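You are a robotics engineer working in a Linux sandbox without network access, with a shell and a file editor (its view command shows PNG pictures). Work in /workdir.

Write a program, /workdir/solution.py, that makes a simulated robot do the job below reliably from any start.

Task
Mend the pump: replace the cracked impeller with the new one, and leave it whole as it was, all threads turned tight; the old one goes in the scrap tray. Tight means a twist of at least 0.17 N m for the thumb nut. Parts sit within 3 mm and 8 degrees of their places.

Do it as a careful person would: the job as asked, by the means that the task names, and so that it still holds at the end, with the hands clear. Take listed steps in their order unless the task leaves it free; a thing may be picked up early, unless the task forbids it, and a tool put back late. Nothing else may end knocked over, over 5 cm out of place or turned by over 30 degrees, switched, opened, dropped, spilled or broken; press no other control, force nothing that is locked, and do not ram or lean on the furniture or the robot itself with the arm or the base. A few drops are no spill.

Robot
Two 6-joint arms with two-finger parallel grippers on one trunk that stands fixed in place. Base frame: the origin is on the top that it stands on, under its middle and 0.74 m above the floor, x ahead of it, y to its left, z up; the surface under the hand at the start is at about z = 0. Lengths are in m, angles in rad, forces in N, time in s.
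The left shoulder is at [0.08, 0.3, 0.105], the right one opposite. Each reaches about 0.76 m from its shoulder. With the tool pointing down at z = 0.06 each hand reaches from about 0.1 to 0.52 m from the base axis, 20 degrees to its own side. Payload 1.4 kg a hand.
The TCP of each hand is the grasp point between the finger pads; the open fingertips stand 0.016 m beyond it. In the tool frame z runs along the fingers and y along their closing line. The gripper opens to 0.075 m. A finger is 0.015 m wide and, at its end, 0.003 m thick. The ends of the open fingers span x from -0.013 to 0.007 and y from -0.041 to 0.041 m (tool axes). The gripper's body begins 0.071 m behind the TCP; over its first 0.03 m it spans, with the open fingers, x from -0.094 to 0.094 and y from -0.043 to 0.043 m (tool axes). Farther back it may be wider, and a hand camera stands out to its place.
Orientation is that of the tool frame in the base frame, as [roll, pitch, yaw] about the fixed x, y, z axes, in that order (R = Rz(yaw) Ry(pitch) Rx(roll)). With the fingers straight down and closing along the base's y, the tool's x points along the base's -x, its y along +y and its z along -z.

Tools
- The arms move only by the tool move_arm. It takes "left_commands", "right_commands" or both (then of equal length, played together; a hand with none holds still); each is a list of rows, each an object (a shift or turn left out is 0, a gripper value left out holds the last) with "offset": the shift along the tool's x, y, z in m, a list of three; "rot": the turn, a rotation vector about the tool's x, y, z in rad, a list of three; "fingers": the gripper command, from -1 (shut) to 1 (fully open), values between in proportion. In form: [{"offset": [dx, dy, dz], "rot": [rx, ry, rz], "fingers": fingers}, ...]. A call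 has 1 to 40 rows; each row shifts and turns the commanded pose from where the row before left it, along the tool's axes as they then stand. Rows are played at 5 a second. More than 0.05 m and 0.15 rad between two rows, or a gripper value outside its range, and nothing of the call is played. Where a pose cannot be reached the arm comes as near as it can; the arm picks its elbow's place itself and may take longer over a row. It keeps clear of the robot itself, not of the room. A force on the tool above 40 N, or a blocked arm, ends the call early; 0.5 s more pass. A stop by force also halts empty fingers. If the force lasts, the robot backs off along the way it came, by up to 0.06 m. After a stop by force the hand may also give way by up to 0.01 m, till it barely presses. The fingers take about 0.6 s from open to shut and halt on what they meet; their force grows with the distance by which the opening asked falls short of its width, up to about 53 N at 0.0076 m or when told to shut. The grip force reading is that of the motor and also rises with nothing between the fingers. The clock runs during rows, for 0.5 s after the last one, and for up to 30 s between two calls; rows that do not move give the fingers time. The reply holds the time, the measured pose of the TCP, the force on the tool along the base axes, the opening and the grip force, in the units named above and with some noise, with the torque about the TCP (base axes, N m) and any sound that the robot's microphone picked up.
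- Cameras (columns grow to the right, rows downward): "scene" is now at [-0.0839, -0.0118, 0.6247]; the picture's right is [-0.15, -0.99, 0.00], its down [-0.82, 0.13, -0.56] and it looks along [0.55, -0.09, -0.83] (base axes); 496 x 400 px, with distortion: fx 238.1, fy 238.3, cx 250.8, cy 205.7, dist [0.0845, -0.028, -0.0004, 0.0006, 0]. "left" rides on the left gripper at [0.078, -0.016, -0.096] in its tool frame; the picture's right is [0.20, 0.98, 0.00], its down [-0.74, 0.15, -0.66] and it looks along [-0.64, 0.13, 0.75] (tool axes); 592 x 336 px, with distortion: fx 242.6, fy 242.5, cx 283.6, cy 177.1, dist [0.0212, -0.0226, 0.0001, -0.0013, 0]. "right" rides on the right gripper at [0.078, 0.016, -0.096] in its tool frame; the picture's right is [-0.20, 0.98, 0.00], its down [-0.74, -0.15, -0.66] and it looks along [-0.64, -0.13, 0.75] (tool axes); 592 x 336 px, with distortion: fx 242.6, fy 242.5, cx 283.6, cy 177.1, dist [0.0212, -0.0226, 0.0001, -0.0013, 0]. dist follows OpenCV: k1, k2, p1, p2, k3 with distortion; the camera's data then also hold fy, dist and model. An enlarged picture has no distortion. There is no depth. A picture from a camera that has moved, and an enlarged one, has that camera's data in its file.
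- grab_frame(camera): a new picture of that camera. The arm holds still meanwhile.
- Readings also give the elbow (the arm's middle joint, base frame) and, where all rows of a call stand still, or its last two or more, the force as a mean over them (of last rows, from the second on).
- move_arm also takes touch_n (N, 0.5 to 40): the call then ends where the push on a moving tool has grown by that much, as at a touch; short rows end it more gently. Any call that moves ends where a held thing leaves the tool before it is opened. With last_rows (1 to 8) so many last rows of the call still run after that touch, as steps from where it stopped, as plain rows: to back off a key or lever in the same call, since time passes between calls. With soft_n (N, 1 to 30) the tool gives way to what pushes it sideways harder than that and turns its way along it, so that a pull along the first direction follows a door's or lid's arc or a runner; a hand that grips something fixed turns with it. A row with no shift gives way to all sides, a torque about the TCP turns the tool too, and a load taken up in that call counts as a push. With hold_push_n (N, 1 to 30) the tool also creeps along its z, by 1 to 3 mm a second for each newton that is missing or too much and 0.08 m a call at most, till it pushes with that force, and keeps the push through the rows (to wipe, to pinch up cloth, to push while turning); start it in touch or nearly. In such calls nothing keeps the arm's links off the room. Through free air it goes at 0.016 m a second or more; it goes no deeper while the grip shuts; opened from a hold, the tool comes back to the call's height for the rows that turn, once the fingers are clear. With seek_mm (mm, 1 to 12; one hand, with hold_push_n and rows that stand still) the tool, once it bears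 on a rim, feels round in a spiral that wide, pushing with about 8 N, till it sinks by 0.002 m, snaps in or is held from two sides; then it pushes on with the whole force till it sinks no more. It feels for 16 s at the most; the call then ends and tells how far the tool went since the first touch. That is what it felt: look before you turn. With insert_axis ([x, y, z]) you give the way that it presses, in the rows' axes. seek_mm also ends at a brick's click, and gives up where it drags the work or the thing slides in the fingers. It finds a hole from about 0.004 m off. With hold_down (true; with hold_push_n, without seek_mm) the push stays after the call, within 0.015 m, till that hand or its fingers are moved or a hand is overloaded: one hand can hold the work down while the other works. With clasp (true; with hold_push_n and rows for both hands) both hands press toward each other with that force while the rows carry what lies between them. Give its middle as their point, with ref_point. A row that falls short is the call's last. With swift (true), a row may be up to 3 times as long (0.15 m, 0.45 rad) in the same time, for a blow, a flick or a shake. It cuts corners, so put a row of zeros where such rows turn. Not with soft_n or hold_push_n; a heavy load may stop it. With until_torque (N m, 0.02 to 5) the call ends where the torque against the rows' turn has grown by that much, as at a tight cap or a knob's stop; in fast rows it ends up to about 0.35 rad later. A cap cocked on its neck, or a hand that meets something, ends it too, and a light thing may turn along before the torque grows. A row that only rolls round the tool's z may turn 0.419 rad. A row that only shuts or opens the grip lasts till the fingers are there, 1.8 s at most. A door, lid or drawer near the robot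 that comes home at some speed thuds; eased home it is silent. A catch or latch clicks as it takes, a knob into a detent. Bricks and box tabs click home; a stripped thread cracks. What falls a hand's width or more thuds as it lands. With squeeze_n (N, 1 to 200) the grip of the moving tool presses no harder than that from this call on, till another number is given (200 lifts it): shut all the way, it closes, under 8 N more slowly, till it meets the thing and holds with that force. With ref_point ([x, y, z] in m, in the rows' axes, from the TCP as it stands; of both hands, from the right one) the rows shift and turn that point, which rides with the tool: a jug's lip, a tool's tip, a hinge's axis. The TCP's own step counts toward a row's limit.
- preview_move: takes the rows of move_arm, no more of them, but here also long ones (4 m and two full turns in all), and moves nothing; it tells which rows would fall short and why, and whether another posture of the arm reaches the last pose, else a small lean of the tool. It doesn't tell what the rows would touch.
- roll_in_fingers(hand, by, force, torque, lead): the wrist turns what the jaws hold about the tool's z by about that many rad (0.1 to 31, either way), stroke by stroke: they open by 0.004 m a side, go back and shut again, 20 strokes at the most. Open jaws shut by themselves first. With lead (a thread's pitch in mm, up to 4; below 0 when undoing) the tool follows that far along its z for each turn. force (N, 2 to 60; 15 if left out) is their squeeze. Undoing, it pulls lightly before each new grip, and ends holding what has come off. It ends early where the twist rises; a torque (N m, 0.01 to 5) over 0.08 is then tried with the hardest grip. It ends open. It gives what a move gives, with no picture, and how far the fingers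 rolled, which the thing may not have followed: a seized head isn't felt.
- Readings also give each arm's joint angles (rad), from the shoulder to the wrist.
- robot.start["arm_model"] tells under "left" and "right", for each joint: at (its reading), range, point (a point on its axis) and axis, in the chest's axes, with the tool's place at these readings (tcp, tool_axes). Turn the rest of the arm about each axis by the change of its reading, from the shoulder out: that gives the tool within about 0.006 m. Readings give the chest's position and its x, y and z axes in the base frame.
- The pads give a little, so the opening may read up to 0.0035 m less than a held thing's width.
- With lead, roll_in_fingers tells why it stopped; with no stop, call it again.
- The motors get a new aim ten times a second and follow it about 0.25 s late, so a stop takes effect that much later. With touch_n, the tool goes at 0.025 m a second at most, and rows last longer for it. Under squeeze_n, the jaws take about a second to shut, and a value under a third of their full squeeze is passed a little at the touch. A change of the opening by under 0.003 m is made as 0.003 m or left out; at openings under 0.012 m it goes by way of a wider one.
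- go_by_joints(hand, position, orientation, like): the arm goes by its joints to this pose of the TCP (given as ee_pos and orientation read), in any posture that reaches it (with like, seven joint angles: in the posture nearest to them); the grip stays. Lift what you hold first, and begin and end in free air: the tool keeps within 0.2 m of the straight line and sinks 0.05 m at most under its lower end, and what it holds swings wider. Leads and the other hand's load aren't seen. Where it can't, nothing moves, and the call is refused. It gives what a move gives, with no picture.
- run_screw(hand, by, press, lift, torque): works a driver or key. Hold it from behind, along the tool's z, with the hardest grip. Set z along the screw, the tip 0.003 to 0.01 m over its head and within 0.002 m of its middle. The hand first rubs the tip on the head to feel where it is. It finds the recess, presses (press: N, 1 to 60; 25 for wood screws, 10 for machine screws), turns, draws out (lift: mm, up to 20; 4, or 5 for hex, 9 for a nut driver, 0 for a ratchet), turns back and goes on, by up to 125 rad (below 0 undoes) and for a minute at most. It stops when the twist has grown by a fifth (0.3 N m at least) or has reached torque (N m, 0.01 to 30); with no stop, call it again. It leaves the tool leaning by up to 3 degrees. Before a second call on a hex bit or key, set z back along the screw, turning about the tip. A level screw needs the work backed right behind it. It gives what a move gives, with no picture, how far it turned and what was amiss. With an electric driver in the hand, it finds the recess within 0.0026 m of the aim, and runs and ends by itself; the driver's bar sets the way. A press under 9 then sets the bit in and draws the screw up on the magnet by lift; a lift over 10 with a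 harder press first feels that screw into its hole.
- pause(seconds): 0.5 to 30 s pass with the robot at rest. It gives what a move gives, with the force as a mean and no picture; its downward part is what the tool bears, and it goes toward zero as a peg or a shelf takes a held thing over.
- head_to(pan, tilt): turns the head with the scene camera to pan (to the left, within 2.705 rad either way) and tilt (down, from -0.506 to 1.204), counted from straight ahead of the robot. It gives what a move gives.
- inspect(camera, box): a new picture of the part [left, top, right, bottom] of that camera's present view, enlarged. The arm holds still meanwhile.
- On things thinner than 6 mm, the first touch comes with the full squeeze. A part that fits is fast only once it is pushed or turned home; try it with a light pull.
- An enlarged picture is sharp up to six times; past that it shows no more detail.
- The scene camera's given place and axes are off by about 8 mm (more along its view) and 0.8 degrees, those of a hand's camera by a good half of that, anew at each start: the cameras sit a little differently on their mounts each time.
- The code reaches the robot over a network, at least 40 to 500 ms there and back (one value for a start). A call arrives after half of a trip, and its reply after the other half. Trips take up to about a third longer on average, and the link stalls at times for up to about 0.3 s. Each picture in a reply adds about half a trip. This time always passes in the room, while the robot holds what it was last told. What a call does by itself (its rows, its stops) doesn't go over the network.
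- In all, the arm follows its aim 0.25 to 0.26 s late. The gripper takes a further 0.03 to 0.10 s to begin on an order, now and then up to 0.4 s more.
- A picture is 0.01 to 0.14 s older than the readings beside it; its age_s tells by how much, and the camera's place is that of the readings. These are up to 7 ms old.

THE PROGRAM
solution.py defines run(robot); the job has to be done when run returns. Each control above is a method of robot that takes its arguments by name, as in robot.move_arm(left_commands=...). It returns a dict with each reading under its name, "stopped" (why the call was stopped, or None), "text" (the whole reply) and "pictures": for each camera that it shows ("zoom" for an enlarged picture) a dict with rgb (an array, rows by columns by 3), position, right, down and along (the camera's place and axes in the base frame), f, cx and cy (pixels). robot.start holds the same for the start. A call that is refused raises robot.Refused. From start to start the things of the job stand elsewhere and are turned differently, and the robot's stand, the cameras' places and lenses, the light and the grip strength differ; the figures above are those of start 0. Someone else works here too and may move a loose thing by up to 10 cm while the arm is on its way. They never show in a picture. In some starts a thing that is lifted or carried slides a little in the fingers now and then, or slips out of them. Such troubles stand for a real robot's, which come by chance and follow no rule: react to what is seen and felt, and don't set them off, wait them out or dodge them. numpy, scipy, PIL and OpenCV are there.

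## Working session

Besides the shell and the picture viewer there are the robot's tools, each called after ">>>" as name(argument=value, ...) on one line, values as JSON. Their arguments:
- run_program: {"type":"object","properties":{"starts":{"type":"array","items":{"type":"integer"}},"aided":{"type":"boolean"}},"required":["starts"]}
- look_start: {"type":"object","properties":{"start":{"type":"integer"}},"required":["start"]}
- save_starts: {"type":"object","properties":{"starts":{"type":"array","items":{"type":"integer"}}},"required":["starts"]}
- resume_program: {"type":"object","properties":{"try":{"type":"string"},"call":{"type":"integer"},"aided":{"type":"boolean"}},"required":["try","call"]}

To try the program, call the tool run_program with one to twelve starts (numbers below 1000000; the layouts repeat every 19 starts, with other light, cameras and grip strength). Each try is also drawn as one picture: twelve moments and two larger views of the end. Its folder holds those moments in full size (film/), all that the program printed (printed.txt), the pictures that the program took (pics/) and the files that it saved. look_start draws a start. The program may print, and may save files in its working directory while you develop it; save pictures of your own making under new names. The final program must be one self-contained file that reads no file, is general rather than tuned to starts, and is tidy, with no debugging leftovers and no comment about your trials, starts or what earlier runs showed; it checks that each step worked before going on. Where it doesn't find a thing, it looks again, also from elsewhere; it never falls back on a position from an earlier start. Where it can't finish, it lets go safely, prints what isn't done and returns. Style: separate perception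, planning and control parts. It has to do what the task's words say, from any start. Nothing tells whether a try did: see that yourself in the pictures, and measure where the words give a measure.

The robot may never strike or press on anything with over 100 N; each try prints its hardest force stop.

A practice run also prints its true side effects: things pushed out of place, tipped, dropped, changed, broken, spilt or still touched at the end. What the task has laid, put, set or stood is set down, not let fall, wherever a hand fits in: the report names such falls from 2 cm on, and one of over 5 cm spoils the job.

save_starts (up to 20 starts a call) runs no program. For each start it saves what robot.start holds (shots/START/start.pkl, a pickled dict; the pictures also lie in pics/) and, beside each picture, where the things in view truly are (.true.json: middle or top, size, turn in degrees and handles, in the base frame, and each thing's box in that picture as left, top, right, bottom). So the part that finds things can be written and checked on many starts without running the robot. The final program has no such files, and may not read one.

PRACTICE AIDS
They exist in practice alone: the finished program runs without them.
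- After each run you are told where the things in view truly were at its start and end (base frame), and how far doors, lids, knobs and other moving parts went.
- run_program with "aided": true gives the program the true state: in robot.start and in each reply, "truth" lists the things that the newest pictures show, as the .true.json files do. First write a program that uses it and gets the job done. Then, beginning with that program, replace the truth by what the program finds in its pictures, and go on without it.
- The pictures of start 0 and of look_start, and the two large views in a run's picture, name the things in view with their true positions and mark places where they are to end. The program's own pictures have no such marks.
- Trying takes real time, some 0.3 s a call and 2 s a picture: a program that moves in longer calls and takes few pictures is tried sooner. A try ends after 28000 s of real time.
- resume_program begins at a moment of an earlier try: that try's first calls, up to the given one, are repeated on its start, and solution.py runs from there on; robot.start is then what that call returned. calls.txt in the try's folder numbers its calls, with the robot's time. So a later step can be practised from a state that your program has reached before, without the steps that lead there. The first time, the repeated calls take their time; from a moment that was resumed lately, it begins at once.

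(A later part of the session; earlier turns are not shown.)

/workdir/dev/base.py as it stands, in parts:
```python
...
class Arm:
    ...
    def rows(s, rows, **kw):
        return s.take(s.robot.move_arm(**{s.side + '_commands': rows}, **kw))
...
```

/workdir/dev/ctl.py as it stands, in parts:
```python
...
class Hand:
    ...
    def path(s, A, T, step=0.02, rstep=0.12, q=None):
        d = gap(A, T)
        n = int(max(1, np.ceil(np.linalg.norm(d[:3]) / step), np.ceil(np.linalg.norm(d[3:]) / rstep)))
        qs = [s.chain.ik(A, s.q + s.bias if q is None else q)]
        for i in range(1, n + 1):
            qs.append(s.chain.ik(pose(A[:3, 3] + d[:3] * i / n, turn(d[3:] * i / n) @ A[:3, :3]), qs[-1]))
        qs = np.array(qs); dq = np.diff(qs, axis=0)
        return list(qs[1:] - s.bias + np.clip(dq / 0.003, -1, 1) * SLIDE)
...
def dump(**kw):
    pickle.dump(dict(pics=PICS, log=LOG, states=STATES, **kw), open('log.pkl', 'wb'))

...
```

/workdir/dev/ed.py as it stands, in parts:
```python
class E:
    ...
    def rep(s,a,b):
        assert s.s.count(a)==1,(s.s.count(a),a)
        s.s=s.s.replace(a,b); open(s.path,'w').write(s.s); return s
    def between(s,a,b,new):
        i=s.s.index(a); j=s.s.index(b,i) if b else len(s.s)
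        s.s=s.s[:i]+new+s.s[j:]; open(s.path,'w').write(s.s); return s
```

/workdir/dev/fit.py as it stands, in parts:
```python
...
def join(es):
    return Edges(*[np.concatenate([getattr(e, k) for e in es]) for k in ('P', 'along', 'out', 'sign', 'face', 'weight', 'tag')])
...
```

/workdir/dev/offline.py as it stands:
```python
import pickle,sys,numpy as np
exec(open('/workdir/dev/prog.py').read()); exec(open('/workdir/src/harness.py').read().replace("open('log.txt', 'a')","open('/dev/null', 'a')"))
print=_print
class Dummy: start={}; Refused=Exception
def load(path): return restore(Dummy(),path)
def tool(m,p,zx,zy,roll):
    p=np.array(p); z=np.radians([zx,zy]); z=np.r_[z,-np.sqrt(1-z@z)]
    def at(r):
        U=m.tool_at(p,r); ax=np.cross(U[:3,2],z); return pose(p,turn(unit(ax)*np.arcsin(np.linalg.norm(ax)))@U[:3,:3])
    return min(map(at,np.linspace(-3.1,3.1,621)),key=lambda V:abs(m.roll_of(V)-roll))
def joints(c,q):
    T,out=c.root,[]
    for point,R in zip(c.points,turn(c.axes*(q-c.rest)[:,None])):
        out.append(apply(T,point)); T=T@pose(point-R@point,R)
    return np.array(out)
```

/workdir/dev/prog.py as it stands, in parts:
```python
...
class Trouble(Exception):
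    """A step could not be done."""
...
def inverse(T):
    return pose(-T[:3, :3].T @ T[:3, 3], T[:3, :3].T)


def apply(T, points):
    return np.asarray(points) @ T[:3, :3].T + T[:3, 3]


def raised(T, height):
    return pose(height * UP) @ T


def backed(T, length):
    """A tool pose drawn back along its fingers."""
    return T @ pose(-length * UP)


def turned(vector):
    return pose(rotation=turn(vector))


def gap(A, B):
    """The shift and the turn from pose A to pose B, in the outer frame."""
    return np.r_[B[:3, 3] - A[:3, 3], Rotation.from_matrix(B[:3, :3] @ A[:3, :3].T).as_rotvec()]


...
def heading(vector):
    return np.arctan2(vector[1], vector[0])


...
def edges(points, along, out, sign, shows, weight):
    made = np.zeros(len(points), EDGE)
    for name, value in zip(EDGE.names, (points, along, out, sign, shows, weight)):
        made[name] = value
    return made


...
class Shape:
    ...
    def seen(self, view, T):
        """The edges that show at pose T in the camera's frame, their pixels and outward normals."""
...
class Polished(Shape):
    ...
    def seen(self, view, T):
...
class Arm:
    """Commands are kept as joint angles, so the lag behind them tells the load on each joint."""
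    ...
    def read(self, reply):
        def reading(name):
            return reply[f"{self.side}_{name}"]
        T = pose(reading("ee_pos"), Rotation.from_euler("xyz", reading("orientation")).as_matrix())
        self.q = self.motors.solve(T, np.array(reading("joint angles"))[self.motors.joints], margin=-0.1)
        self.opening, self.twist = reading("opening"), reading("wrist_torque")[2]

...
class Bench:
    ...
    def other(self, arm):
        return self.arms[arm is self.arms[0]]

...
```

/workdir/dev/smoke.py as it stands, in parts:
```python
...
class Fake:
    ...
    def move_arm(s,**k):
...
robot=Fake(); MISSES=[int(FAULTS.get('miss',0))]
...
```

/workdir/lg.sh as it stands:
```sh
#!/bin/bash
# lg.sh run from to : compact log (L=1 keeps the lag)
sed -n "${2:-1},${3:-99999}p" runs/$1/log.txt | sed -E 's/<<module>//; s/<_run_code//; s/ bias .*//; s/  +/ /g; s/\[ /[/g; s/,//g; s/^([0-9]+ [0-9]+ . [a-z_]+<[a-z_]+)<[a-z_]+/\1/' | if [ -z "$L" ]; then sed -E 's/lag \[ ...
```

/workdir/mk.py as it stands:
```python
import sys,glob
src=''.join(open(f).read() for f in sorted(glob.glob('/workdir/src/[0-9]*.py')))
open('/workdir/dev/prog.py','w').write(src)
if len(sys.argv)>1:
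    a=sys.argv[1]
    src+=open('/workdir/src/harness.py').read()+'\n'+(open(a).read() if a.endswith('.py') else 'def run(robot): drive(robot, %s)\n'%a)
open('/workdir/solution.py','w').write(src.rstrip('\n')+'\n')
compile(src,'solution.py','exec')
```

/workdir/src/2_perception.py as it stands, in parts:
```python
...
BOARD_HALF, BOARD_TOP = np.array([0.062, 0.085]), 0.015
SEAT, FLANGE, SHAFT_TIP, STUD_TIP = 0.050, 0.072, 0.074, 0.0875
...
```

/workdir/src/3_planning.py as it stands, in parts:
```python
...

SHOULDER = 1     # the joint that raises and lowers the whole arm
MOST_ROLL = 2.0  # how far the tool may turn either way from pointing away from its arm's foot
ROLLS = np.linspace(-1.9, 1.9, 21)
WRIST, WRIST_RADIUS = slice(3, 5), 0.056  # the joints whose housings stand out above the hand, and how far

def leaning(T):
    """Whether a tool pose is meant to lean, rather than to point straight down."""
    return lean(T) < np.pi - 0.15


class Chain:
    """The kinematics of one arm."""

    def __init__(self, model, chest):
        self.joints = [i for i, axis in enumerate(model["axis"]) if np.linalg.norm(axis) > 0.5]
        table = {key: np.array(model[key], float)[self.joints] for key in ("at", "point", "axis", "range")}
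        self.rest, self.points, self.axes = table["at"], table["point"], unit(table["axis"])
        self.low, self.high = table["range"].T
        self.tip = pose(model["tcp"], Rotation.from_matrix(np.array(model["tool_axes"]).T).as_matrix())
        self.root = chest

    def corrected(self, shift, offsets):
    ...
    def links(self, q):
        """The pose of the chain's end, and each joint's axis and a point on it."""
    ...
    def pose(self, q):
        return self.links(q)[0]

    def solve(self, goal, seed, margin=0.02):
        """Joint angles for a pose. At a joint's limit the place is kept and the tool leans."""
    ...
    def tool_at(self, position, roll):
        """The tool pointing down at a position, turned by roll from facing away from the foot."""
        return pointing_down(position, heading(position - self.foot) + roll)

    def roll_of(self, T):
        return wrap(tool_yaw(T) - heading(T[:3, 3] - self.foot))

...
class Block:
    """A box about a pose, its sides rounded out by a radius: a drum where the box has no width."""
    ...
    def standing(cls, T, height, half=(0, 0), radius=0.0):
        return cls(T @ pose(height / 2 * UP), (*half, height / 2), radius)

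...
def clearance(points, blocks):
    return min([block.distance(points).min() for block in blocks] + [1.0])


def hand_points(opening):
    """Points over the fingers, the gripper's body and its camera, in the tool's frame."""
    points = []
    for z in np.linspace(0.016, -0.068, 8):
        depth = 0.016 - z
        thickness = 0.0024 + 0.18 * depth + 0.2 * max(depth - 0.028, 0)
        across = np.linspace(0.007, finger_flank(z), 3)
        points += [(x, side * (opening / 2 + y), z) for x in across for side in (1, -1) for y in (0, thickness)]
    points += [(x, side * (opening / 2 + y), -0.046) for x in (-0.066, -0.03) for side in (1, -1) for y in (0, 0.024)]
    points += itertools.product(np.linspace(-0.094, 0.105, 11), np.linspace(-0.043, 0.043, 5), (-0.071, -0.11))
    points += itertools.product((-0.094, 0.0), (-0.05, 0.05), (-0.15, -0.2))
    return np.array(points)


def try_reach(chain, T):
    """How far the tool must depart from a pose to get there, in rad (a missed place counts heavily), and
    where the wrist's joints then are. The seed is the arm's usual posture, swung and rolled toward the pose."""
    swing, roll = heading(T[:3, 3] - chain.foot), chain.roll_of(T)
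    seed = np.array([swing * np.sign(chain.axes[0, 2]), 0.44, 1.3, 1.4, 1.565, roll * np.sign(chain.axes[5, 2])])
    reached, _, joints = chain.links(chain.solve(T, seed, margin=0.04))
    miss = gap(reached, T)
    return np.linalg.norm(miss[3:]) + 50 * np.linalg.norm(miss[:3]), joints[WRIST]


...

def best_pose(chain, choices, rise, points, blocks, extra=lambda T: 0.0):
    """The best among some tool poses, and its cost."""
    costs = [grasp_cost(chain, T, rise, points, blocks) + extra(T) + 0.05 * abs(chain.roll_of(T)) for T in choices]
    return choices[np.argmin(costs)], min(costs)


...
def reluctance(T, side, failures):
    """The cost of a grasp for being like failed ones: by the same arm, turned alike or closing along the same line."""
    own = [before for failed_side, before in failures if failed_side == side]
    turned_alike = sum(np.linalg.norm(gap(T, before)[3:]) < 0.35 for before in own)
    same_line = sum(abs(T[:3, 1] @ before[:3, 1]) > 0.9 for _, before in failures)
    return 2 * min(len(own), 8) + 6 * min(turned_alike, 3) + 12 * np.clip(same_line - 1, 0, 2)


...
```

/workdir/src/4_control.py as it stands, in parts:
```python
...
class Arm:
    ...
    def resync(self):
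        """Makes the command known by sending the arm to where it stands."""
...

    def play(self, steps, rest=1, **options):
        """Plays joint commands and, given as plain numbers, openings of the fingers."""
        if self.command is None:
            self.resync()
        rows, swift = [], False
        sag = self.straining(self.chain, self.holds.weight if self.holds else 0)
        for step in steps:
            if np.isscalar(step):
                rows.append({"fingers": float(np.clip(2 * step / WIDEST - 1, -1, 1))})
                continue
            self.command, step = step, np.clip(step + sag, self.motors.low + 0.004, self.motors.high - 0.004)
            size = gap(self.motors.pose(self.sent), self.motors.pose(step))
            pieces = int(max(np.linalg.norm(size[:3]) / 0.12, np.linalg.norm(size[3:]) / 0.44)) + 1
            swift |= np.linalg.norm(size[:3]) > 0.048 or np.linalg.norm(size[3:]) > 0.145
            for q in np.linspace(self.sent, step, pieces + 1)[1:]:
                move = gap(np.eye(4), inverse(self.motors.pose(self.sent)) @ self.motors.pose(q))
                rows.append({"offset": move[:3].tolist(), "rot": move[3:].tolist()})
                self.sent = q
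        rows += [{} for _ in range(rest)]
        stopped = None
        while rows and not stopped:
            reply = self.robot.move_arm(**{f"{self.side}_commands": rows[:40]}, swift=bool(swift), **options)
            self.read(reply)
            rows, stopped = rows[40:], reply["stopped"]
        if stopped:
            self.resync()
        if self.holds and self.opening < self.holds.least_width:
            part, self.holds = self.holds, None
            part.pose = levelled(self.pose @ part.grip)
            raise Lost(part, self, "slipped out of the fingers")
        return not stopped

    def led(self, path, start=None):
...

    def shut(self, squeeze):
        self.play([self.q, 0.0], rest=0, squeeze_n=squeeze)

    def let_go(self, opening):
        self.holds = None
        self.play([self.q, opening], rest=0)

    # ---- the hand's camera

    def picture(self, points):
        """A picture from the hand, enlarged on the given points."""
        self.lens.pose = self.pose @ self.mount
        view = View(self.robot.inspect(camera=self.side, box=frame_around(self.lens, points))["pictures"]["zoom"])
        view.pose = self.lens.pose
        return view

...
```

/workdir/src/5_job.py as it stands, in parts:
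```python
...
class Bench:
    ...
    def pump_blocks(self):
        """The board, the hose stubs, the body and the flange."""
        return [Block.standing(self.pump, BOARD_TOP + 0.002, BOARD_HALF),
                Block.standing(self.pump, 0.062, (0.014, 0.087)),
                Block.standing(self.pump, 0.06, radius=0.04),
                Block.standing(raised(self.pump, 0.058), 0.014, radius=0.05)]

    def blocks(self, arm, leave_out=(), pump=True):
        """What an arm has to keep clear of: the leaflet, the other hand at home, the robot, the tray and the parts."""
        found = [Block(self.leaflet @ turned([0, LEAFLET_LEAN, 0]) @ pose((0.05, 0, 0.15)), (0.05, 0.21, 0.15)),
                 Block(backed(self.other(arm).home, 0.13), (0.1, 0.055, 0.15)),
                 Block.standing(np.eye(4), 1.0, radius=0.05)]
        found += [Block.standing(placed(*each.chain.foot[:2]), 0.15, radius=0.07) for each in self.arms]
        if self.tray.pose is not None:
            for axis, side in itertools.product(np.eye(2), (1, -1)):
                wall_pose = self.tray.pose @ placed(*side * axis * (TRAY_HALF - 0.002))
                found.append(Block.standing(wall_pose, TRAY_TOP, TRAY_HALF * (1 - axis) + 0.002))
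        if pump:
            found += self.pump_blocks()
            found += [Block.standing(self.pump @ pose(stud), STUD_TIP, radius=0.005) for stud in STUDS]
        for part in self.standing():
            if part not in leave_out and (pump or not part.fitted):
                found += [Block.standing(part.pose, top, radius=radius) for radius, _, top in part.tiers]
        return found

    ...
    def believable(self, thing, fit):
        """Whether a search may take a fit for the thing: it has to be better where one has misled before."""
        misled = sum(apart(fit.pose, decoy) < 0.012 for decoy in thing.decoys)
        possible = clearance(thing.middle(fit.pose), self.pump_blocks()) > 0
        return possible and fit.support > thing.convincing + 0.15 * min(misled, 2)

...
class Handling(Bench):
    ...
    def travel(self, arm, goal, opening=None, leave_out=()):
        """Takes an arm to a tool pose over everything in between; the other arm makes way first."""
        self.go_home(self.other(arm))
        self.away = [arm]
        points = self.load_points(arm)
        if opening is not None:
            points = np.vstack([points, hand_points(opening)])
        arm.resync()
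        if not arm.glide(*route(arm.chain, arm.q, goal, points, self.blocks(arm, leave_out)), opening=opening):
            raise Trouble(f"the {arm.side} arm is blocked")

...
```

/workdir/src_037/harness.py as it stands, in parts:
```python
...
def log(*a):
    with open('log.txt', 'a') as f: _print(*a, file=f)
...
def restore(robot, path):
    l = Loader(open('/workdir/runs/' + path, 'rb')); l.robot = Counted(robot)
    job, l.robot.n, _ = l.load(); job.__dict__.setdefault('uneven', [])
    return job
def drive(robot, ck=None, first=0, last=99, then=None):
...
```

```bash
cd /workdir; for r in 044_start148 037_start121 034_start107 044_start150; do echo == $r; F=runs/$r/log.txt; N=$(grep -n -m1 'out of reach' $F | cut -d: -f1); L=1 W=400 ./lg.sh $r $((N-30)) $((N+30)) | grep -v -e corrected -e ' fit ' -e ' T ' -e SEEN | grep -m1 -B2 -A2 'out of reach' | sed 's/move_arm None.*can://' | cut -c1-150; done
```

```text
== 044_start148
433 692 r let_go<release [201.0 145.7 35.8] [-7.8 9.9] roll 0.95 lag [1 2 0 -1 2 1] f [1.0 -1.5 -1.2] mz 0.0 w 0.0276
434 693 r move<release [203.2 142.3 53.5] [-8.0 9.3] roll 0.95 lag [-6 -24 11 -10 -2 -10] f [-1.1 -0.9 -0.8] mz 0.02 w 0.0276
!! 436  row 6 (row 6: the arm would meet the other arm; short by 0.004 m and 0.192 rad)
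436 697 r travel<travel [204.0 145.3 96.4] [-4.6 8.0] roll 0.79 lag [25 164 -151 37 120 416] f [-0.4 -3.2 -1.0] mz 0.05 w 0.0426
!! 439  row 2 (row 2: the arm would meet the other arm; short by 0.005 m and 0.175 rad)
== 037_start121
187 395 r travel<travel [304.2 -296.0 126.8] [-0.7 0.6] roll -0.01 lag [-4 10 5 -5 -7 -8] f [0.0 0.7 -0.4] mz -0.01 w 0.0749
FOUND head 67 0.75 [159.9 -188.0 16.0] lean 180 to -156
!! 191  row 12 (row 12: the arm would meet the robot's body; short by 0.009 m and 0.07 rad)
191 406 r travel<travel [129.5 -177.9 52.7] [30.4 -9.9] roll -1.35 lag [74 62 31 -8 62 106] f [1.4 -1.4 1.1] mz 0.06 w 0.0429
!! 194  row 9 (row 9: the arm would meet the robot's body; short by 0.004 m and 0.07 rad)
== 034_start107
184 345 r move<set_down [147.2 32.1 26.6] [28.1 -21.5] roll 1.18 lag [6 14 2 -3 7 -6] f [-1.0 0.1 2.0] mz -0.04 w 0.0214 part [147.5 31.7 8.0]
185 346 r slide<set_down [147.7 31.7 26.4] [28.2 -21.6] roll 1.18 lag [4 17 0 -15 -3 2] f [0.7 -2.6 2.0] mz -0.04 w 0.0214 part [148.1 31.3 7.8]
!! 186  row 1 (row 1: the arm would meet the robot's body; short by 0.006 m and 0.017 rad)
186 347 r slide<set_down [147.7 31.8 26.4] [28.2 -21.6] roll 1.18 lag [4 29 6 -52 -37 -1] f [0.5 -1.6 1.3] mz -0.06 w 0.0214 part [148.1 31.4 7.8]
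187 348 r relax<slide [151.6 28.2 32.6] [29.4 -22.5] roll 1.21 lag [2 2 0 -27 -24 1] f [-0.4 -0.8 -2.1] mz -0.01 w 0.0214 part [152.4 27.3 14.0]
== 044_start150
267 517 r move<set_down [146.5 -53.3 21.3] [14.3 32.5] roll 0.01 lag [4 1 11 -12 5 -2] f [-0.2 0.4 0.1] mz -0.01 w 0.0216 part [149.6 -46.4 2.1]
268 519 r slide<set_down [149.0 -49.1 20.5] [14.7 33.5] roll 0.00 lag [2 10 16 -2 -2 6] f [-1.5 -1.0 4.7] mz -0.02 w 0.0216 part [152.2 -41.8 1.6]
!! 269  row 1 (row 1: the arm would meet the robot's body; short by 0.004 m and 0.017 rad)
269 520 r slide<set_down [148.9 -48.9 20.4] [14.8 33.7] roll 0.01 lag [6 15 27 45 2 1] f [0.4 -0.2 4.1] mz -0.02 w 0.0216 part [152.1 -41.6 1.4]
270 521 r relax<slide [150.7 -46.1 22.7] [15.0 34.4] roll -0.00 lag [6 2 0 15 6 -4] f [-0.6 0.8 -0.3] mz -0.09 w 0.0216 part [154.0 -38.4 3.9]
```

```bash
cd /workdir; cat > /tmp/a.py <<'E'
exec(open('/workdir/dev/offline.py').read())
import re,glob
def seg(P,a,b):
    t=np.clip((P-a)@(b-a)/((b-a)@(b-a)),0,1); return np.linalg.norm(P-a-t[:,None]*(b-a),axis=1)
for run in ('033_start93','034_start107','037_start121','044_start144','044_start148','044_start149','044_start150'):
    j=load(run+'/ck_1.pkl'); L=open('runs/%s/log.txt'%run).read().split('\n'); seen=[]
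    for i,l in enumerate(L):
        if 'out of reach' in l and 'would meet' in l:
            m=next(x for x in (re.match(r'\d+ \d+ (.) \S+ \[(.*?)\] \[(.*?)\] roll (\S+)',y) for y in L[i+1:i+9]) if x)
            p=np.array(m[2].split(),float)/1000; key=(p/.02).round().tolist()
            if key in seen or len(seen)>2: continue
            seen.append(key); arm=j.arms[m[1]=='r']; c=arm.chain; T=tool(c,p,*map(float,m[3].split()),float(m[4]))
            P=apply(T,hand_points(.04)); W=try_reach(c,T)[1]; o=j.other(arm); J=o.chain.links(o.motors.solve(o.home,np.array([0,.44,1.3,1.4,1.565,0])))[2]
            k=np.argmin(np.linalg.norm(P[:,:2],axis=1))
            print(run[:3],run[9:],m[1],'body' if 'body' in l else 'arm ',p.round(3),'pole %.3f'%np.linalg.norm(P[k,:2]),'z %.2f'%P[k,2],'wrist %.3f'%np.linalg.norm(W[:,:2],axis=1).min(),'ownfoot %.3f %.3f'%tuple(np.linalg.norm((X-c.foot)[:,:2],axis=1).min() for X in (P,W)),
              'other: upper %.3f %.3f fore %.3f %.3f'%tuple(seg(X,J[a],J[a+1]).min() for a in (1,2) for X in (P,W)))
E
python /tmp/a.py
```

```text
033 93 r body [ 0.163 -0.047  0.024] pole 0.115 z 0.20 wrist 0.165 ownfoot 0.120 0.147 other: upper 0.310 0.390 fore 0.376 0.418
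034 107 r body [0.148 0.032 0.026] pole 0.065 z 0.14 wrist 0.154 ownfoot 0.294 0.451 other: upper 0.119 0.151 fore 0.244 0.257
037 121 r body [ 0.13  -0.178  0.053] pole 0.089 z 0.09 wrist 0.147 ownfoot 0.082 0.144 other: upper 0.397 0.425 fore 0.435 0.456
037 121 r body [ 0.142 -0.181  0.03 ] pole 0.095 z 0.06 wrist 0.161 ownfoot 0.084 0.136 other: upper 0.402 0.428 fore 0.441 0.463
037 121 r body [ 0.148 -0.183  0.02 ] pole 0.099 z 0.06 wrist 0.172 ownfoot 0.087 0.132 other: upper 0.404 0.431 fore 0.444 0.466
044 144 l body [0.194 0.091 0.042] pole 0.161 z 0.21 wrist 0.210 ownfoot 0.103 0.116 other: upper 0.351 0.433 fore 0.395 0.452
044 148 r arm  [0.204 0.145 0.096] pole 0.199 z 0.24 wrist 0.247 ownfoot 0.351 0.466 other: upper 0.090 0.114 fore 0.086 0.126
044 148 r arm  [0.201 0.153 0.041] pole 0.178 z 0.15 wrist 0.268 ownfoot 0.351 0.499 other: upper 0.071 0.102 fore 0.116 0.129
044 148 l arm  [0.34  0.272 0.14 ] pole 0.336 z 0.25 wrist 0.466 ownfoot 0.182 0.331 other: upper 0.556 0.623 fore 0.500 0.554
044 149 l body [0.198 0.086 0.034] pole 0.165 z 0.20 wrist 0.217 ownfoot 0.093 0.093 other: upper 0.361 0.448 fore 0.410 0.471
044 150 r body [ 0.149 -0.049  0.02 ] pole 0.105 z 0.20 wrist 0.158 ownfoot 0.126 0.156 other: upper 0.300 0.379 fore 0.371 0.409
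```

```bash
cd /workdir; cat > dev/x_zone.py <<'E'
def run(robot):
    arms = [Arm(robot, s) for s in ('left', 'right')]; rng = np.random.default_rng(0); out = []
    arm = arms[0]; c = arm.motors
    while len(out) < 900:
        p = np.r_[rng.uniform(0.08, 0.36), rng.uniform(-0.25, 0.33), rng.choice([0.025, 0.06, 0.13])]
        T = c.tool_at(p, rng.uniform(-1.9, 1.9)) @ turned([0, rng.choice([0, 1, 1]) * rng.uniform(-0.66, 0.66), 0])
        if try_reach(c, T)[0] > 0.01: continue
        P = apply(T, hand_points(0.04)); W = try_reach(c, T)[1]
        near = min(np.linalg.norm(P[:, :2], axis=1).min() - 0.05, np.linalg.norm((P - c.foot)[:, :2], axis=1).min() - 0.07, P[:, 1].min() + 0.3 - 0.04, W[:, 1].min() + 0.3 - 0.08)
        if not 0 < near < 0.09: continue
        poses = [arm.pose, c.tool_at(np.r_[0.27, 0.08, 0.13], c.roll_of(T)), T]; rows = []
        for A, B in zip(poses, poses[1:]):
            m = gap(np.eye(4), inverse(A) @ B); rows.append({'offset': m[:3].tolist(), 'rot': m[3:].tolist()})
        out.append((T, P, W, robot.preview_move(left_commands=rows)['text']))
    pickle.dump(out, open('zone.pkl', 'wb'))
E
python mk.py dev/x_zone.py
```

```text
(no output)
```

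>>> run_program(starts=[0], aided=true)

```text
start 0: the program ran to its end; ended at 99 s after 900 calls; force stops 0; side effects: none; picture: runs/045_start0/film.png
truly, at the start (base frame, m): new impeller middle [0.19, 0.096, 0.019], turned 63.0 degrees; pump cover middle [0.33, -0.048, 0.085], turned -90.0 degrees; thumb nut middle [0.371, -0.048, 0.084], turned -90.0 degrees; thumb nut middle [0.309, -0.012, 0.084], turned -90.0 degrees; thumb nut middle [0.31, -0.084, 0.084], turned -90.0 degrees; scrap top [0.282, -0.261, 0.004], turned -67.0 degrees; scrap tray middle [0.282, -0.261, 0.014], turned -67.0 degrees; pump leaflet middle [0.601, -0.173, 0.133], turned -90.0 degrees
truly, at the end (base frame, m): new impeller middle [0.19, 0.096, 0.019], turned 63.0 degrees; pump cover middle [0.33, -0.048, 0.085], turned -90.0 degrees; thumb nut middle [0.371, -0.048, 0.084], turned -90.0 degrees; thumb nut middle [0.309, -0.012, 0.084], turned -90.0 degrees; thumb nut middle [0.31, -0.084, 0.084], turned -90.0 degrees; scrap top [0.282, -0.261, 0.004], turned -67.0 degrees; scrap tray middle [0.282, -0.261, 0.014], turned -67.0 degrees; pump leaflet middle [0.601, -0.173, 0.133], turned -90.0 degrees
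```

```bash
cd /workdir; cat > /tmp/z.py <<'E'
import pickle,re,collections,numpy as np,cv2
D=pickle.load(open('runs/045_start0/zone.pkl','rb'))
print(collections.Counter(re.sub(r'-?[0-9.]+','#',d[3])[:130] for d in D).most_common(5))
lab=np.array([1 if "robot's body" in d[3] else 2 if 'other arm' in d[3] else 3 if 'short' in d[3] and 'row 2' in d[3] else 0 for d in D]); print(np.bincount(lab))
foot=np.array([.06,.3])
F=np.array([[np.linalg.norm(P[:,:2],axis=1).min(),np.linalg.norm(W[:,:2],axis=1).min(),np.linalg.norm(P[:,:2]-foot,axis=1).min(),np.linalg.norm(W[:,:2]-foot,axis=1).min(),P[:,1].min()+.3,W[:,1].min()+.3,P[:,0].min(),W[:,0].min()] for T,P,W,_ in D])
names='poleP poleW footP footW othP othW xP xW'.split()
def table(k,mask,bad,edges):
    print(names[k],' '.join('%.0f:%d/%d'%(1000*a,((F[:,k]>=a)&(F[:,k]<b)&mask&bad).sum(),((F[:,k]>=a)&(F[:,k]<b)&mask).sum()) for a,b in zip(edges,edges[1:])))
e=np.arange(.04,.2,.01)
table(0,(F[:,2]>.15)&(F[:,4]>.12),lab==1,e); table(2,F[:,0]>.12,lab==1,e); table(4,F[:,0]>.12,lab==2,e); table(5,F[:,0]>.12,lab==2,e+.04); table(6,lab!=2,lab==1,np.arange(-.04,.14,.01))
img=np.full((700,420,3),255,np.uint8)
for (T,P,W,_),l in zip(D,lab):
    if l==0:
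        for p in P: cv2.circle(img,(int(100+1000*p[0]),int(350-1000*p[1])),1,(0,int(min(255,p[2]*900)),0),-1)
for y in (0,.3,-.3): cv2.circle(img,(int(100+(60 if y else 0)),int(350-1000*y)),50,(0,0,255),1)
cv2.imwrite('/tmp/a.png',img)
E
python /tmp/z.py
```

```text
[('every row is in reach', 867), ("left hand would fall short: row # (row #: the arm would meet the robot's body; short by # m and # rad; no clear posture reaches th", 26), ('left hand would fall short: row # (row #: the arm would meet the other arm; short by # m and # rad; no clear posture reaches the l', 7)]
[867  26   7]
poleP 40:0/0 50:0/27 60:0/29 70:0/34 80:0/31 90:0/22 100:0/37 110:0/31 120:0/36 130:0/39 140:0/4 150:0/5 160:0/7 170:0/4 180:0/2
footP 40:0/0 50:0/0 60:0/0 70:8/30 80:1/36 90:0/40 100:0/36 110:0/35 120:0/36 130:0/51 140:0/47 150:0/50 160:0/4 170:0/6 180:0/3
othP 40:0/5 50:4/13 60:1/9 70:0/11 80:0/12 90:0/16 100:0/16 110:0/12 120:0/18 130:0/11 140:0/6 150:0/3 160:0/3 170:0/5 180:0/3
othW 80:3/4 90:0/6 100:1/12 110:1/11 120:0/13 130:0/10 140:0/15 150:0/19 160:0/16 170:0/12 180:0/8 190:0/8 200:0/4 210:0/1 220:0/3
xP -40:0/3 -30:3/6 -20:0/10 -10:7/20 0:2/19 10:2/19 20:1/22 30:1/35 40:0/36 50:1/41 60:4/58 70:0/47 80:0/45 90:0/49 100:0/57 110:1/63 120:2/52
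```

```bash
cd /workdir; cat > /tmp/z2.py <<'E'
exec(open('/workdir/dev/offline.py').read())
D=pickle.load(open('runs/045_start0/zone.pkl','rb')); st=pickle.load(open('shots/139/start.pkl','rb'))
c=Chain(st['arm_model']['left'],pose(st['chest position'],np.transpose(st['chest axes'])))
def seg(P,a,b):
    t=np.clip((P-a)@(b-a)/((b-a)@(b-a)),0,1); return np.linalg.norm(P-a-t[:,None]*(b-a),axis=1)
rows=[]
for T,P,W,text in D:
    q=c.solve(T,np.array([heading(T[:3,3]-c.foot)*np.sign(c.axes[0,2]),.44,1.3,1.4,1.565,c.roll_of(T)*np.sign(c.axes[5,2])])); J=c.links(q)[2]
    low=P[P[:,2]<.17]
    rows.append(("robot's body" in text,*q[1:5],np.linalg.norm((P-c.foot)[:,:2],axis=1).min(),np.linalg.norm(P[:,:2],axis=1).min(),seg(P,J[1],J[2]).min(),low[:,0].min(),*T[:3,3],c.roll_of(T)))
R=np.array(rows); np.set_printoptions(precision=2,linewidth=150)
print('J2 J3 J4 J5 foot pole upper xlow x y z roll'); print(R[R[:,0]>0][np.argsort(R[R[:,0]>0][:,1])][:,1:])
ok=R[R[:,0]==0]; print('ok min',ok[:,1:].min(0)); print('ok J2<-0.3',(ok[:,1]<-.3).sum(), 'J3>2.6',(ok[:,2]>2.6).sum())
E
python /tmp/z2.py
```

```text
J2 J3 J4 J5 foot pole upper xlow x y z roll
[[-0.58  2.62  1.09  1.5   0.07  0.27  0.05  0.13  0.18  0.32  0.03 -1.72]
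 [-0.54  2.62  1.07  1.57  0.07  0.19  0.06  0.07  0.16  0.24  0.03 -1.6 ]
 [-0.52  2.6   1.07  2.05  0.08  0.1   0.07  0.    0.15  0.2   0.03  1.31]
 [-0.51  2.52  1.23  1.79  0.07  0.14  0.06  0.05  0.16  0.23  0.06 -1.81]
 [-0.51  2.46  1.19  1.57  0.07  0.18  0.06  0.06  0.16  0.24  0.06  1.29]
 [-0.5   2.46  1.19  1.56  0.08  0.11  0.07 -0.01  0.1   0.18  0.06  1.48]
 [-0.5   2.6   1.05  1.59  0.07  0.18  0.06  0.08  0.16  0.23  0.03 -1.48]
 [-0.49  2.59  1.04  1.57  0.07  0.25  0.05  0.13  0.18  0.31  0.03  1.36]
 [-0.49  2.45  1.18  1.57  0.08  0.09  0.06 -0.02  0.09  0.18  0.06 -1.28]
 [-0.48  2.44  1.17  1.56  0.08  0.11  0.07  0.01  0.11  0.18  0.06 -1.26]
 [-0.47  2.58  1.03  1.55  0.08  0.1   0.07 -0.    0.1   0.17  0.03 -1.51]
 [-0.43  2.56  1.01  1.57  0.1   0.11  0.08  0.04  0.14  0.17  0.03 -1.81]
 [-0.42  2.56  1.    1.58  0.09  0.13  0.07 -0.02  0.09  0.17  0.03  1.33]
 [-0.38  2.59  1.05  1.39  0.07  0.18  0.06  0.06  0.15  0.22  0.03  1.56]
 [-0.37  2.53  0.98  1.57  0.09  0.11  0.07  0.02  0.12  0.17  0.03 -1.18]
 [-0.34  2.52  0.97  1.63  0.11  0.09  0.1  -0.02  0.08  0.14  0.03 -1.7 ]
 [-0.28  2.46  1.21  1.88  0.08  0.09  0.07 -0.05  0.1   0.18  0.06 -1.61]
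 [-0.22  2.52  1.22  2.02  0.08  0.09  0.06  0.01  0.17  0.23  0.06 -1.82]
 [-0.19  2.53  1.    1.89  0.1   0.07  0.08  0.01  0.15  0.19  0.03 -1.65]
 [-0.16  2.5   1.24  1.14  0.07  0.25  0.06  0.12  0.17  0.25  0.06  1.73]
 [ 0.19  2.03  0.93  1.57  0.15  0.05  0.12 -0.    0.09  0.04  0.03  0.45]
 [ 0.56  1.58  0.4   1.55  0.35  0.08  0.27  0.07  0.12 -0.19  0.03 -0.03]
 [ 0.66  1.38  0.64  1.88  0.36  0.08  0.24 -0.01  0.12 -0.2   0.03  0.57]
 [ 0.79  0.95  1.43  1.3   0.4   0.11  0.2   0.01  0.09 -0.16  0.06 -1.7 ]
 [ 0.82  0.95  1.37  1.44  0.42  0.14  0.21 -0.    0.1  -0.17  0.06  1.68]
 [ 0.92  1.1   1.28  2.14  0.4   0.11  0.2  -0.09  0.1  -0.15  0.03 -1.61]]
ok min [-0.58  0.48  0.18  0.93  0.07  0.05  0.04 -0.05  0.08 -0.2   0.03 -1.89]
ok J2<-0.3 95 J3>2.6 2
```

```bash
cd /workdir; python - <<'E'
import sys; sys.path.insert(0,'dev')
from ed import E
e=E('src/4_control.py')
e.rep('''    def play(self, steps, rest=1, **options):
        """Plays joint commands and, given as plain numbers, openings of the fingers."""
''','''    def send(self, rows, **options):
        """Tells whether the robot has played all the rows."""
        for k in range(0, len(rows), 40):
            try:
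                reply = self.robot.move_arm(**{f"{self.side}_commands": rows[k:k + 40]}, **options)
            except self.robot.Refused:
                return False
            self.read(reply)
            if reply["stopped"] or "out of reach" in reply["text"]:
                return False
        return True

    def play(self, steps, rest=1, **options):
        """Plays joint commands and, given as plain numbers, openings of the fingers; tells whether to the end."""
''')
e.between('''        rows += [{} for _ in range(rest)]''','''            self.resync()
        if self.holds and''','''        played = self.send(rows + [{} for _ in range(rest)], swift=bool(swift), **options)
        if not played:
''')
e.rep("        return not stopped\n","        return played\n")
e.between('''    def shut(self, squeeze):''','''    # ---- the hand's camera''','''    def move_fingers(self, opening, **options):
        """The arm relaxes first, or it would spring when the grip changes."""
        if not self.play([self.q, opening], rest=0, **options):
            self.play([opening], rest=0, **options)

    def shut(self, squeeze):
        self.move_fingers(0.0, squeeze_n=squeeze)

    def let_go(self, opening):
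        self.holds = None
        self.move_fingers(opening)

''')
e=E('src/3_planning.py')
e.rep('''    """The kinematics of one arm."""
''','''    """The kinematics of one arm; barred are tool poses on the way to which it was held up."""
''')
e.rep("        self.root = chest\n","        self.root, self.barred = chest, []\n")
e.rep('''MOST_ROLL = 2.0  #''','''ELBOW, MOST_FOLD = 2, 2.55  # folded farther, the arm brings the hand too near itself
MOST_ROLL = 2.0  #''')
e.between('''SHOULDER = 1 ''','''def leaning''','''SHOULDER, ELBOW, WRIST = 1, 2, slice(3, 5)  # among the joints
WRIST_RADIUS = 0.056  # how far its housings stand out from the wrist's joints
MOST_FOLD = 2.55      # of the elbow; beyond it the hand comes too near its own arm
MOST_ROLL = 2.0       # how far the tool may turn either way from pointing away from its arm's foot
ROLLS = np.linspace(-1.9, 1.9, 21)


''')
e.between('''    reached, _, joints =''','''def best_pose(''','''    q = chain.solve(T, seed, margin=0.04)
    reached, _, joints = chain.links(q)
    miss = gap(reached, T)
    return np.linalg.norm(miss[3:]) + 50 * np.linalg.norm(miss[:3]) + max(q[ELBOW] - MOST_FOLD, 0), joints[WRIST]


def alike(A, B):
    """Whether two tool poses are much the same."""
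    shift, angle = np.linalg.norm(gap(A, B).reshape(2, 3), axis=1)
    return shift < 0.06 and angle < 0.35


def grasp_cost(chain, T, rise, points, blocks):
    """How bad it is to work at a tool pose and draw back from it: out of reach, or close to things."""
    poses = [T, backed(T, rise)]
    misses, wrists = zip(*(try_reach(chain, each) for each in poses))
    room = min(clearance(np.vstack([apply(each, points) for each in poses]), blocks),
               clearance(np.vstack(wrists), blocks) - WRIST_RADIUS)
    cramped = 200 * max(0.02 - room, 0) ** 2 / 0.02 + 1000 * max(0.004 - room, 0) + 50 * (room < -0.006)
    unreached = 100 * misses[0] + 30 * misses[1] + 20 * sum(alike(T, before) for before in chain.barred)
    return unreached + cramped + 10 * (abs(chain.roll_of(T)) > MOST_ROLL + 0.01)


''')
e.rep("sum(np.linalg.norm(gap(T, before)[3:]) < 0.35 for before in own)","sum(alike(T, before) for before in own)")
e.rep('''    points += itertools.product(np.linspace(-0.094, 0.105, 11), np.linspace(-0.043, 0.043, 5), (-0.071, -0.11))
''','''    points += itertools.product(np.linspace(-0.1, 0.102, 12), np.linspace(-0.048, 0.048, 6), (-0.065,))
    points += itertools.product(np.linspace(-0.094, 0.105, 11), np.linspace(-0.043, 0.043, 5), (-0.085, -0.11))
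''')
e=E('src/5_job.py')
e.rep('''        """The board, the hose stubs, the body and the flange."""
        return [Block.standing(self.pump, BOARD_TOP + 0.002, BOARD_HALF),
                Block.standing(self.pump, 0.062, (0.014, 0.087)),
                Block.standing(self.pump, 0.06, radius=0.04),
                Block.standing(raised(self.pump, 0.058), 0.014, radius=0.05)]
''','''        """The board, the hose stubs, and the flange with all that is under it."""
        return [Block.standing(self.pump, BOARD_TOP + 0.002, BOARD_HALF),
                Block.standing(self.pump, 0.062, (0.014, 0.087)),
                Block.standing(self.pump, FLANGE, radius=0.05)]
''')
e.rep("self.pump_blocks()) > 0\n","self.pump_blocks()) > -0.002\n")
e.rep('''the leaflet, the other hand at home, the robot, the tray and the parts."""''','''the leaflet, the other arm at home, the robot, the tray and the parts."""''')
e.rep('''                 Block(backed(self.other(arm).home, 0.13), (0.1, 0.055, 0.15)),
''','''                 Block(self.other(arm).home @ pose((0.12, 0, -0.15)), (0.22, 0.07, 0.17)),
''')
e.rep("0.15, radius=0.07) for each in self.arms]","0.15, radius=0.08) for each in self.arms]")
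e.rep('''            raise Trouble(f"the {arm.side} arm is blocked")''','''            arm.chain.barred.append(goal)
            raise Trouble(f"the {arm.side} arm is blocked")''')
e=E('src/harness.py')
e.rep("job.__dict__.setdefault('uneven', [])","job.__dict__.setdefault('uneven', [])\n    for a in job.arms: a.chain.barred = a.motors.__dict__.setdefault('barred', [])")
E
python mk.py; python dev/lint.py; grep -n 'FLANGE.*= ' src/2_perception.py | head -2; grep -n '"text"\|text' dev/fake*.py | head -3; cat smoke.sh; python dev/drops.py 044_start149 | tail -22 | cut -c1-100
```

```text
once: ['__add__']
2125 lines; >120: 0 >130: 0 max 120
366:SEAT, FLANGE, SHAFT_TIP, STUD_TIP = 0.050, 0.072, 0.074, 0.0875
#!/bin/bash
# smoke.sh "args" "args" ... : two at a time, short output
printf '%s\n' "$@" | xargs -P2 -I{} sh -c 'python /workdir/dev/smoke.py {} 2>&1 | tail -5 | sed "s/np.float64//g; s/[][(),'"'"']//g" | cut -c1-140 | tr "\n" "|"; echo'
   SEEN l True 290 0.61 [335.8 148.1 5.6] lean 52 to 158
    T thumb nut (0.333 0.151 0.011) -63.0 89
   GRASP l False 0.0092 [333.8 154.4 33.3] lean 178 to 6
    T thumb nut (0.336 0.151 0.011) -60.0 80
   SEEN l False 296 0.34 [335.8 148.1 5.6] lean 52 to 158
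   PRINT the thumb nut 1 is no longer where it stood
   FOUND left 385 0.57 [228.7 48.8 82.9] lean 50 to -89
   SEEN l False 389 0.18 [228.7 48.8 82.9] lean 50 to -89
   PRINT the thumb nut 1 is no longer where it stood
   FOUND right 552 0.58 [272.5 -78.1 16.5] lean 24 to -141
   SEEN l False 557 0.29 [272.5 -78.1 16.5] lean 24 to -141
   PRINT the thumb nut 1 is no longer where it stood
   FOUND right 921 0.56 [214.9 -82.2 18.7] lean 52 to 87
   SEEN l False 925 0.26 [214.9 -82.2 18.7] lean 52 to 87
   PRINT the thumb nut 1 is no longer where it stood
   FOUND left 1162 0.59 [329.9 141.3 -2.4] lean 35 to 54
   SEEN l True 1163 0.40 [337.4 139.9 9.9] lean 92 to 82
   SEEN l False 1169 0.27 [337.4 139.9 9.9] lean 92 to 82
   PRINT the thumb nut 1 is no longer where it stood
   FOUND head 2173 0.56 [555.7 411.8 6.5] lean 49 to 1
   SEEN l False 2177 0.03 [555.7 411.8 6.5] lean 49 to 1
   PRINT the thumb nut 1 is no longer where it stood
grep: dev/fake*.py: No such file or directory
```

```bash
cd /workdir && ls && wc -l src/*.py && cat smoke.sh && cat mk.py
```

```text
build.py
dev
kin0.py
lg.sh
mk.py
mont.py
pics
runs
shots
smoke.sh
solution.py
src
src_029
src_031
src_033
src_034
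src_037
start0
   129 src/1_geometry.py
   671 src/2_perception.py
   241 src/3_planning.py
   262 src/4_control.py
   821 src/5_job.py
   123 src/harness.py
  2247 total
#!/bin/bash
# smoke.sh "args" "args" ... : two at a time, short output
printf '%s\n' "$@" | xargs -P2 -I{} sh -c 'python /workdir/dev/smoke.py {} 2>&1 | tail -5 | sed "s/np.float64//g; s/[][(),'"'"']//g" | cut -c1-140 | tr "\n" "|"; echo'
import sys,glob
src=''.join(open(f).read() for f in sorted(glob.glob('/workdir/src/[0-9]*.py')))
open('/workdir/dev/prog.py','w').write(src)
if len(sys.argv)>1:
    a=sys.argv[1]
    src+=open('/workdir/src/harness.py').read()+'\n'+(open(a).read() if a.endswith('.py') else 'def run(robot): drive(robot, %s)\n'%a)
open('/workdir/solution.py','w').write(src.rstrip('\n')+'\n')
compile(src,'solution.py','exec')
```

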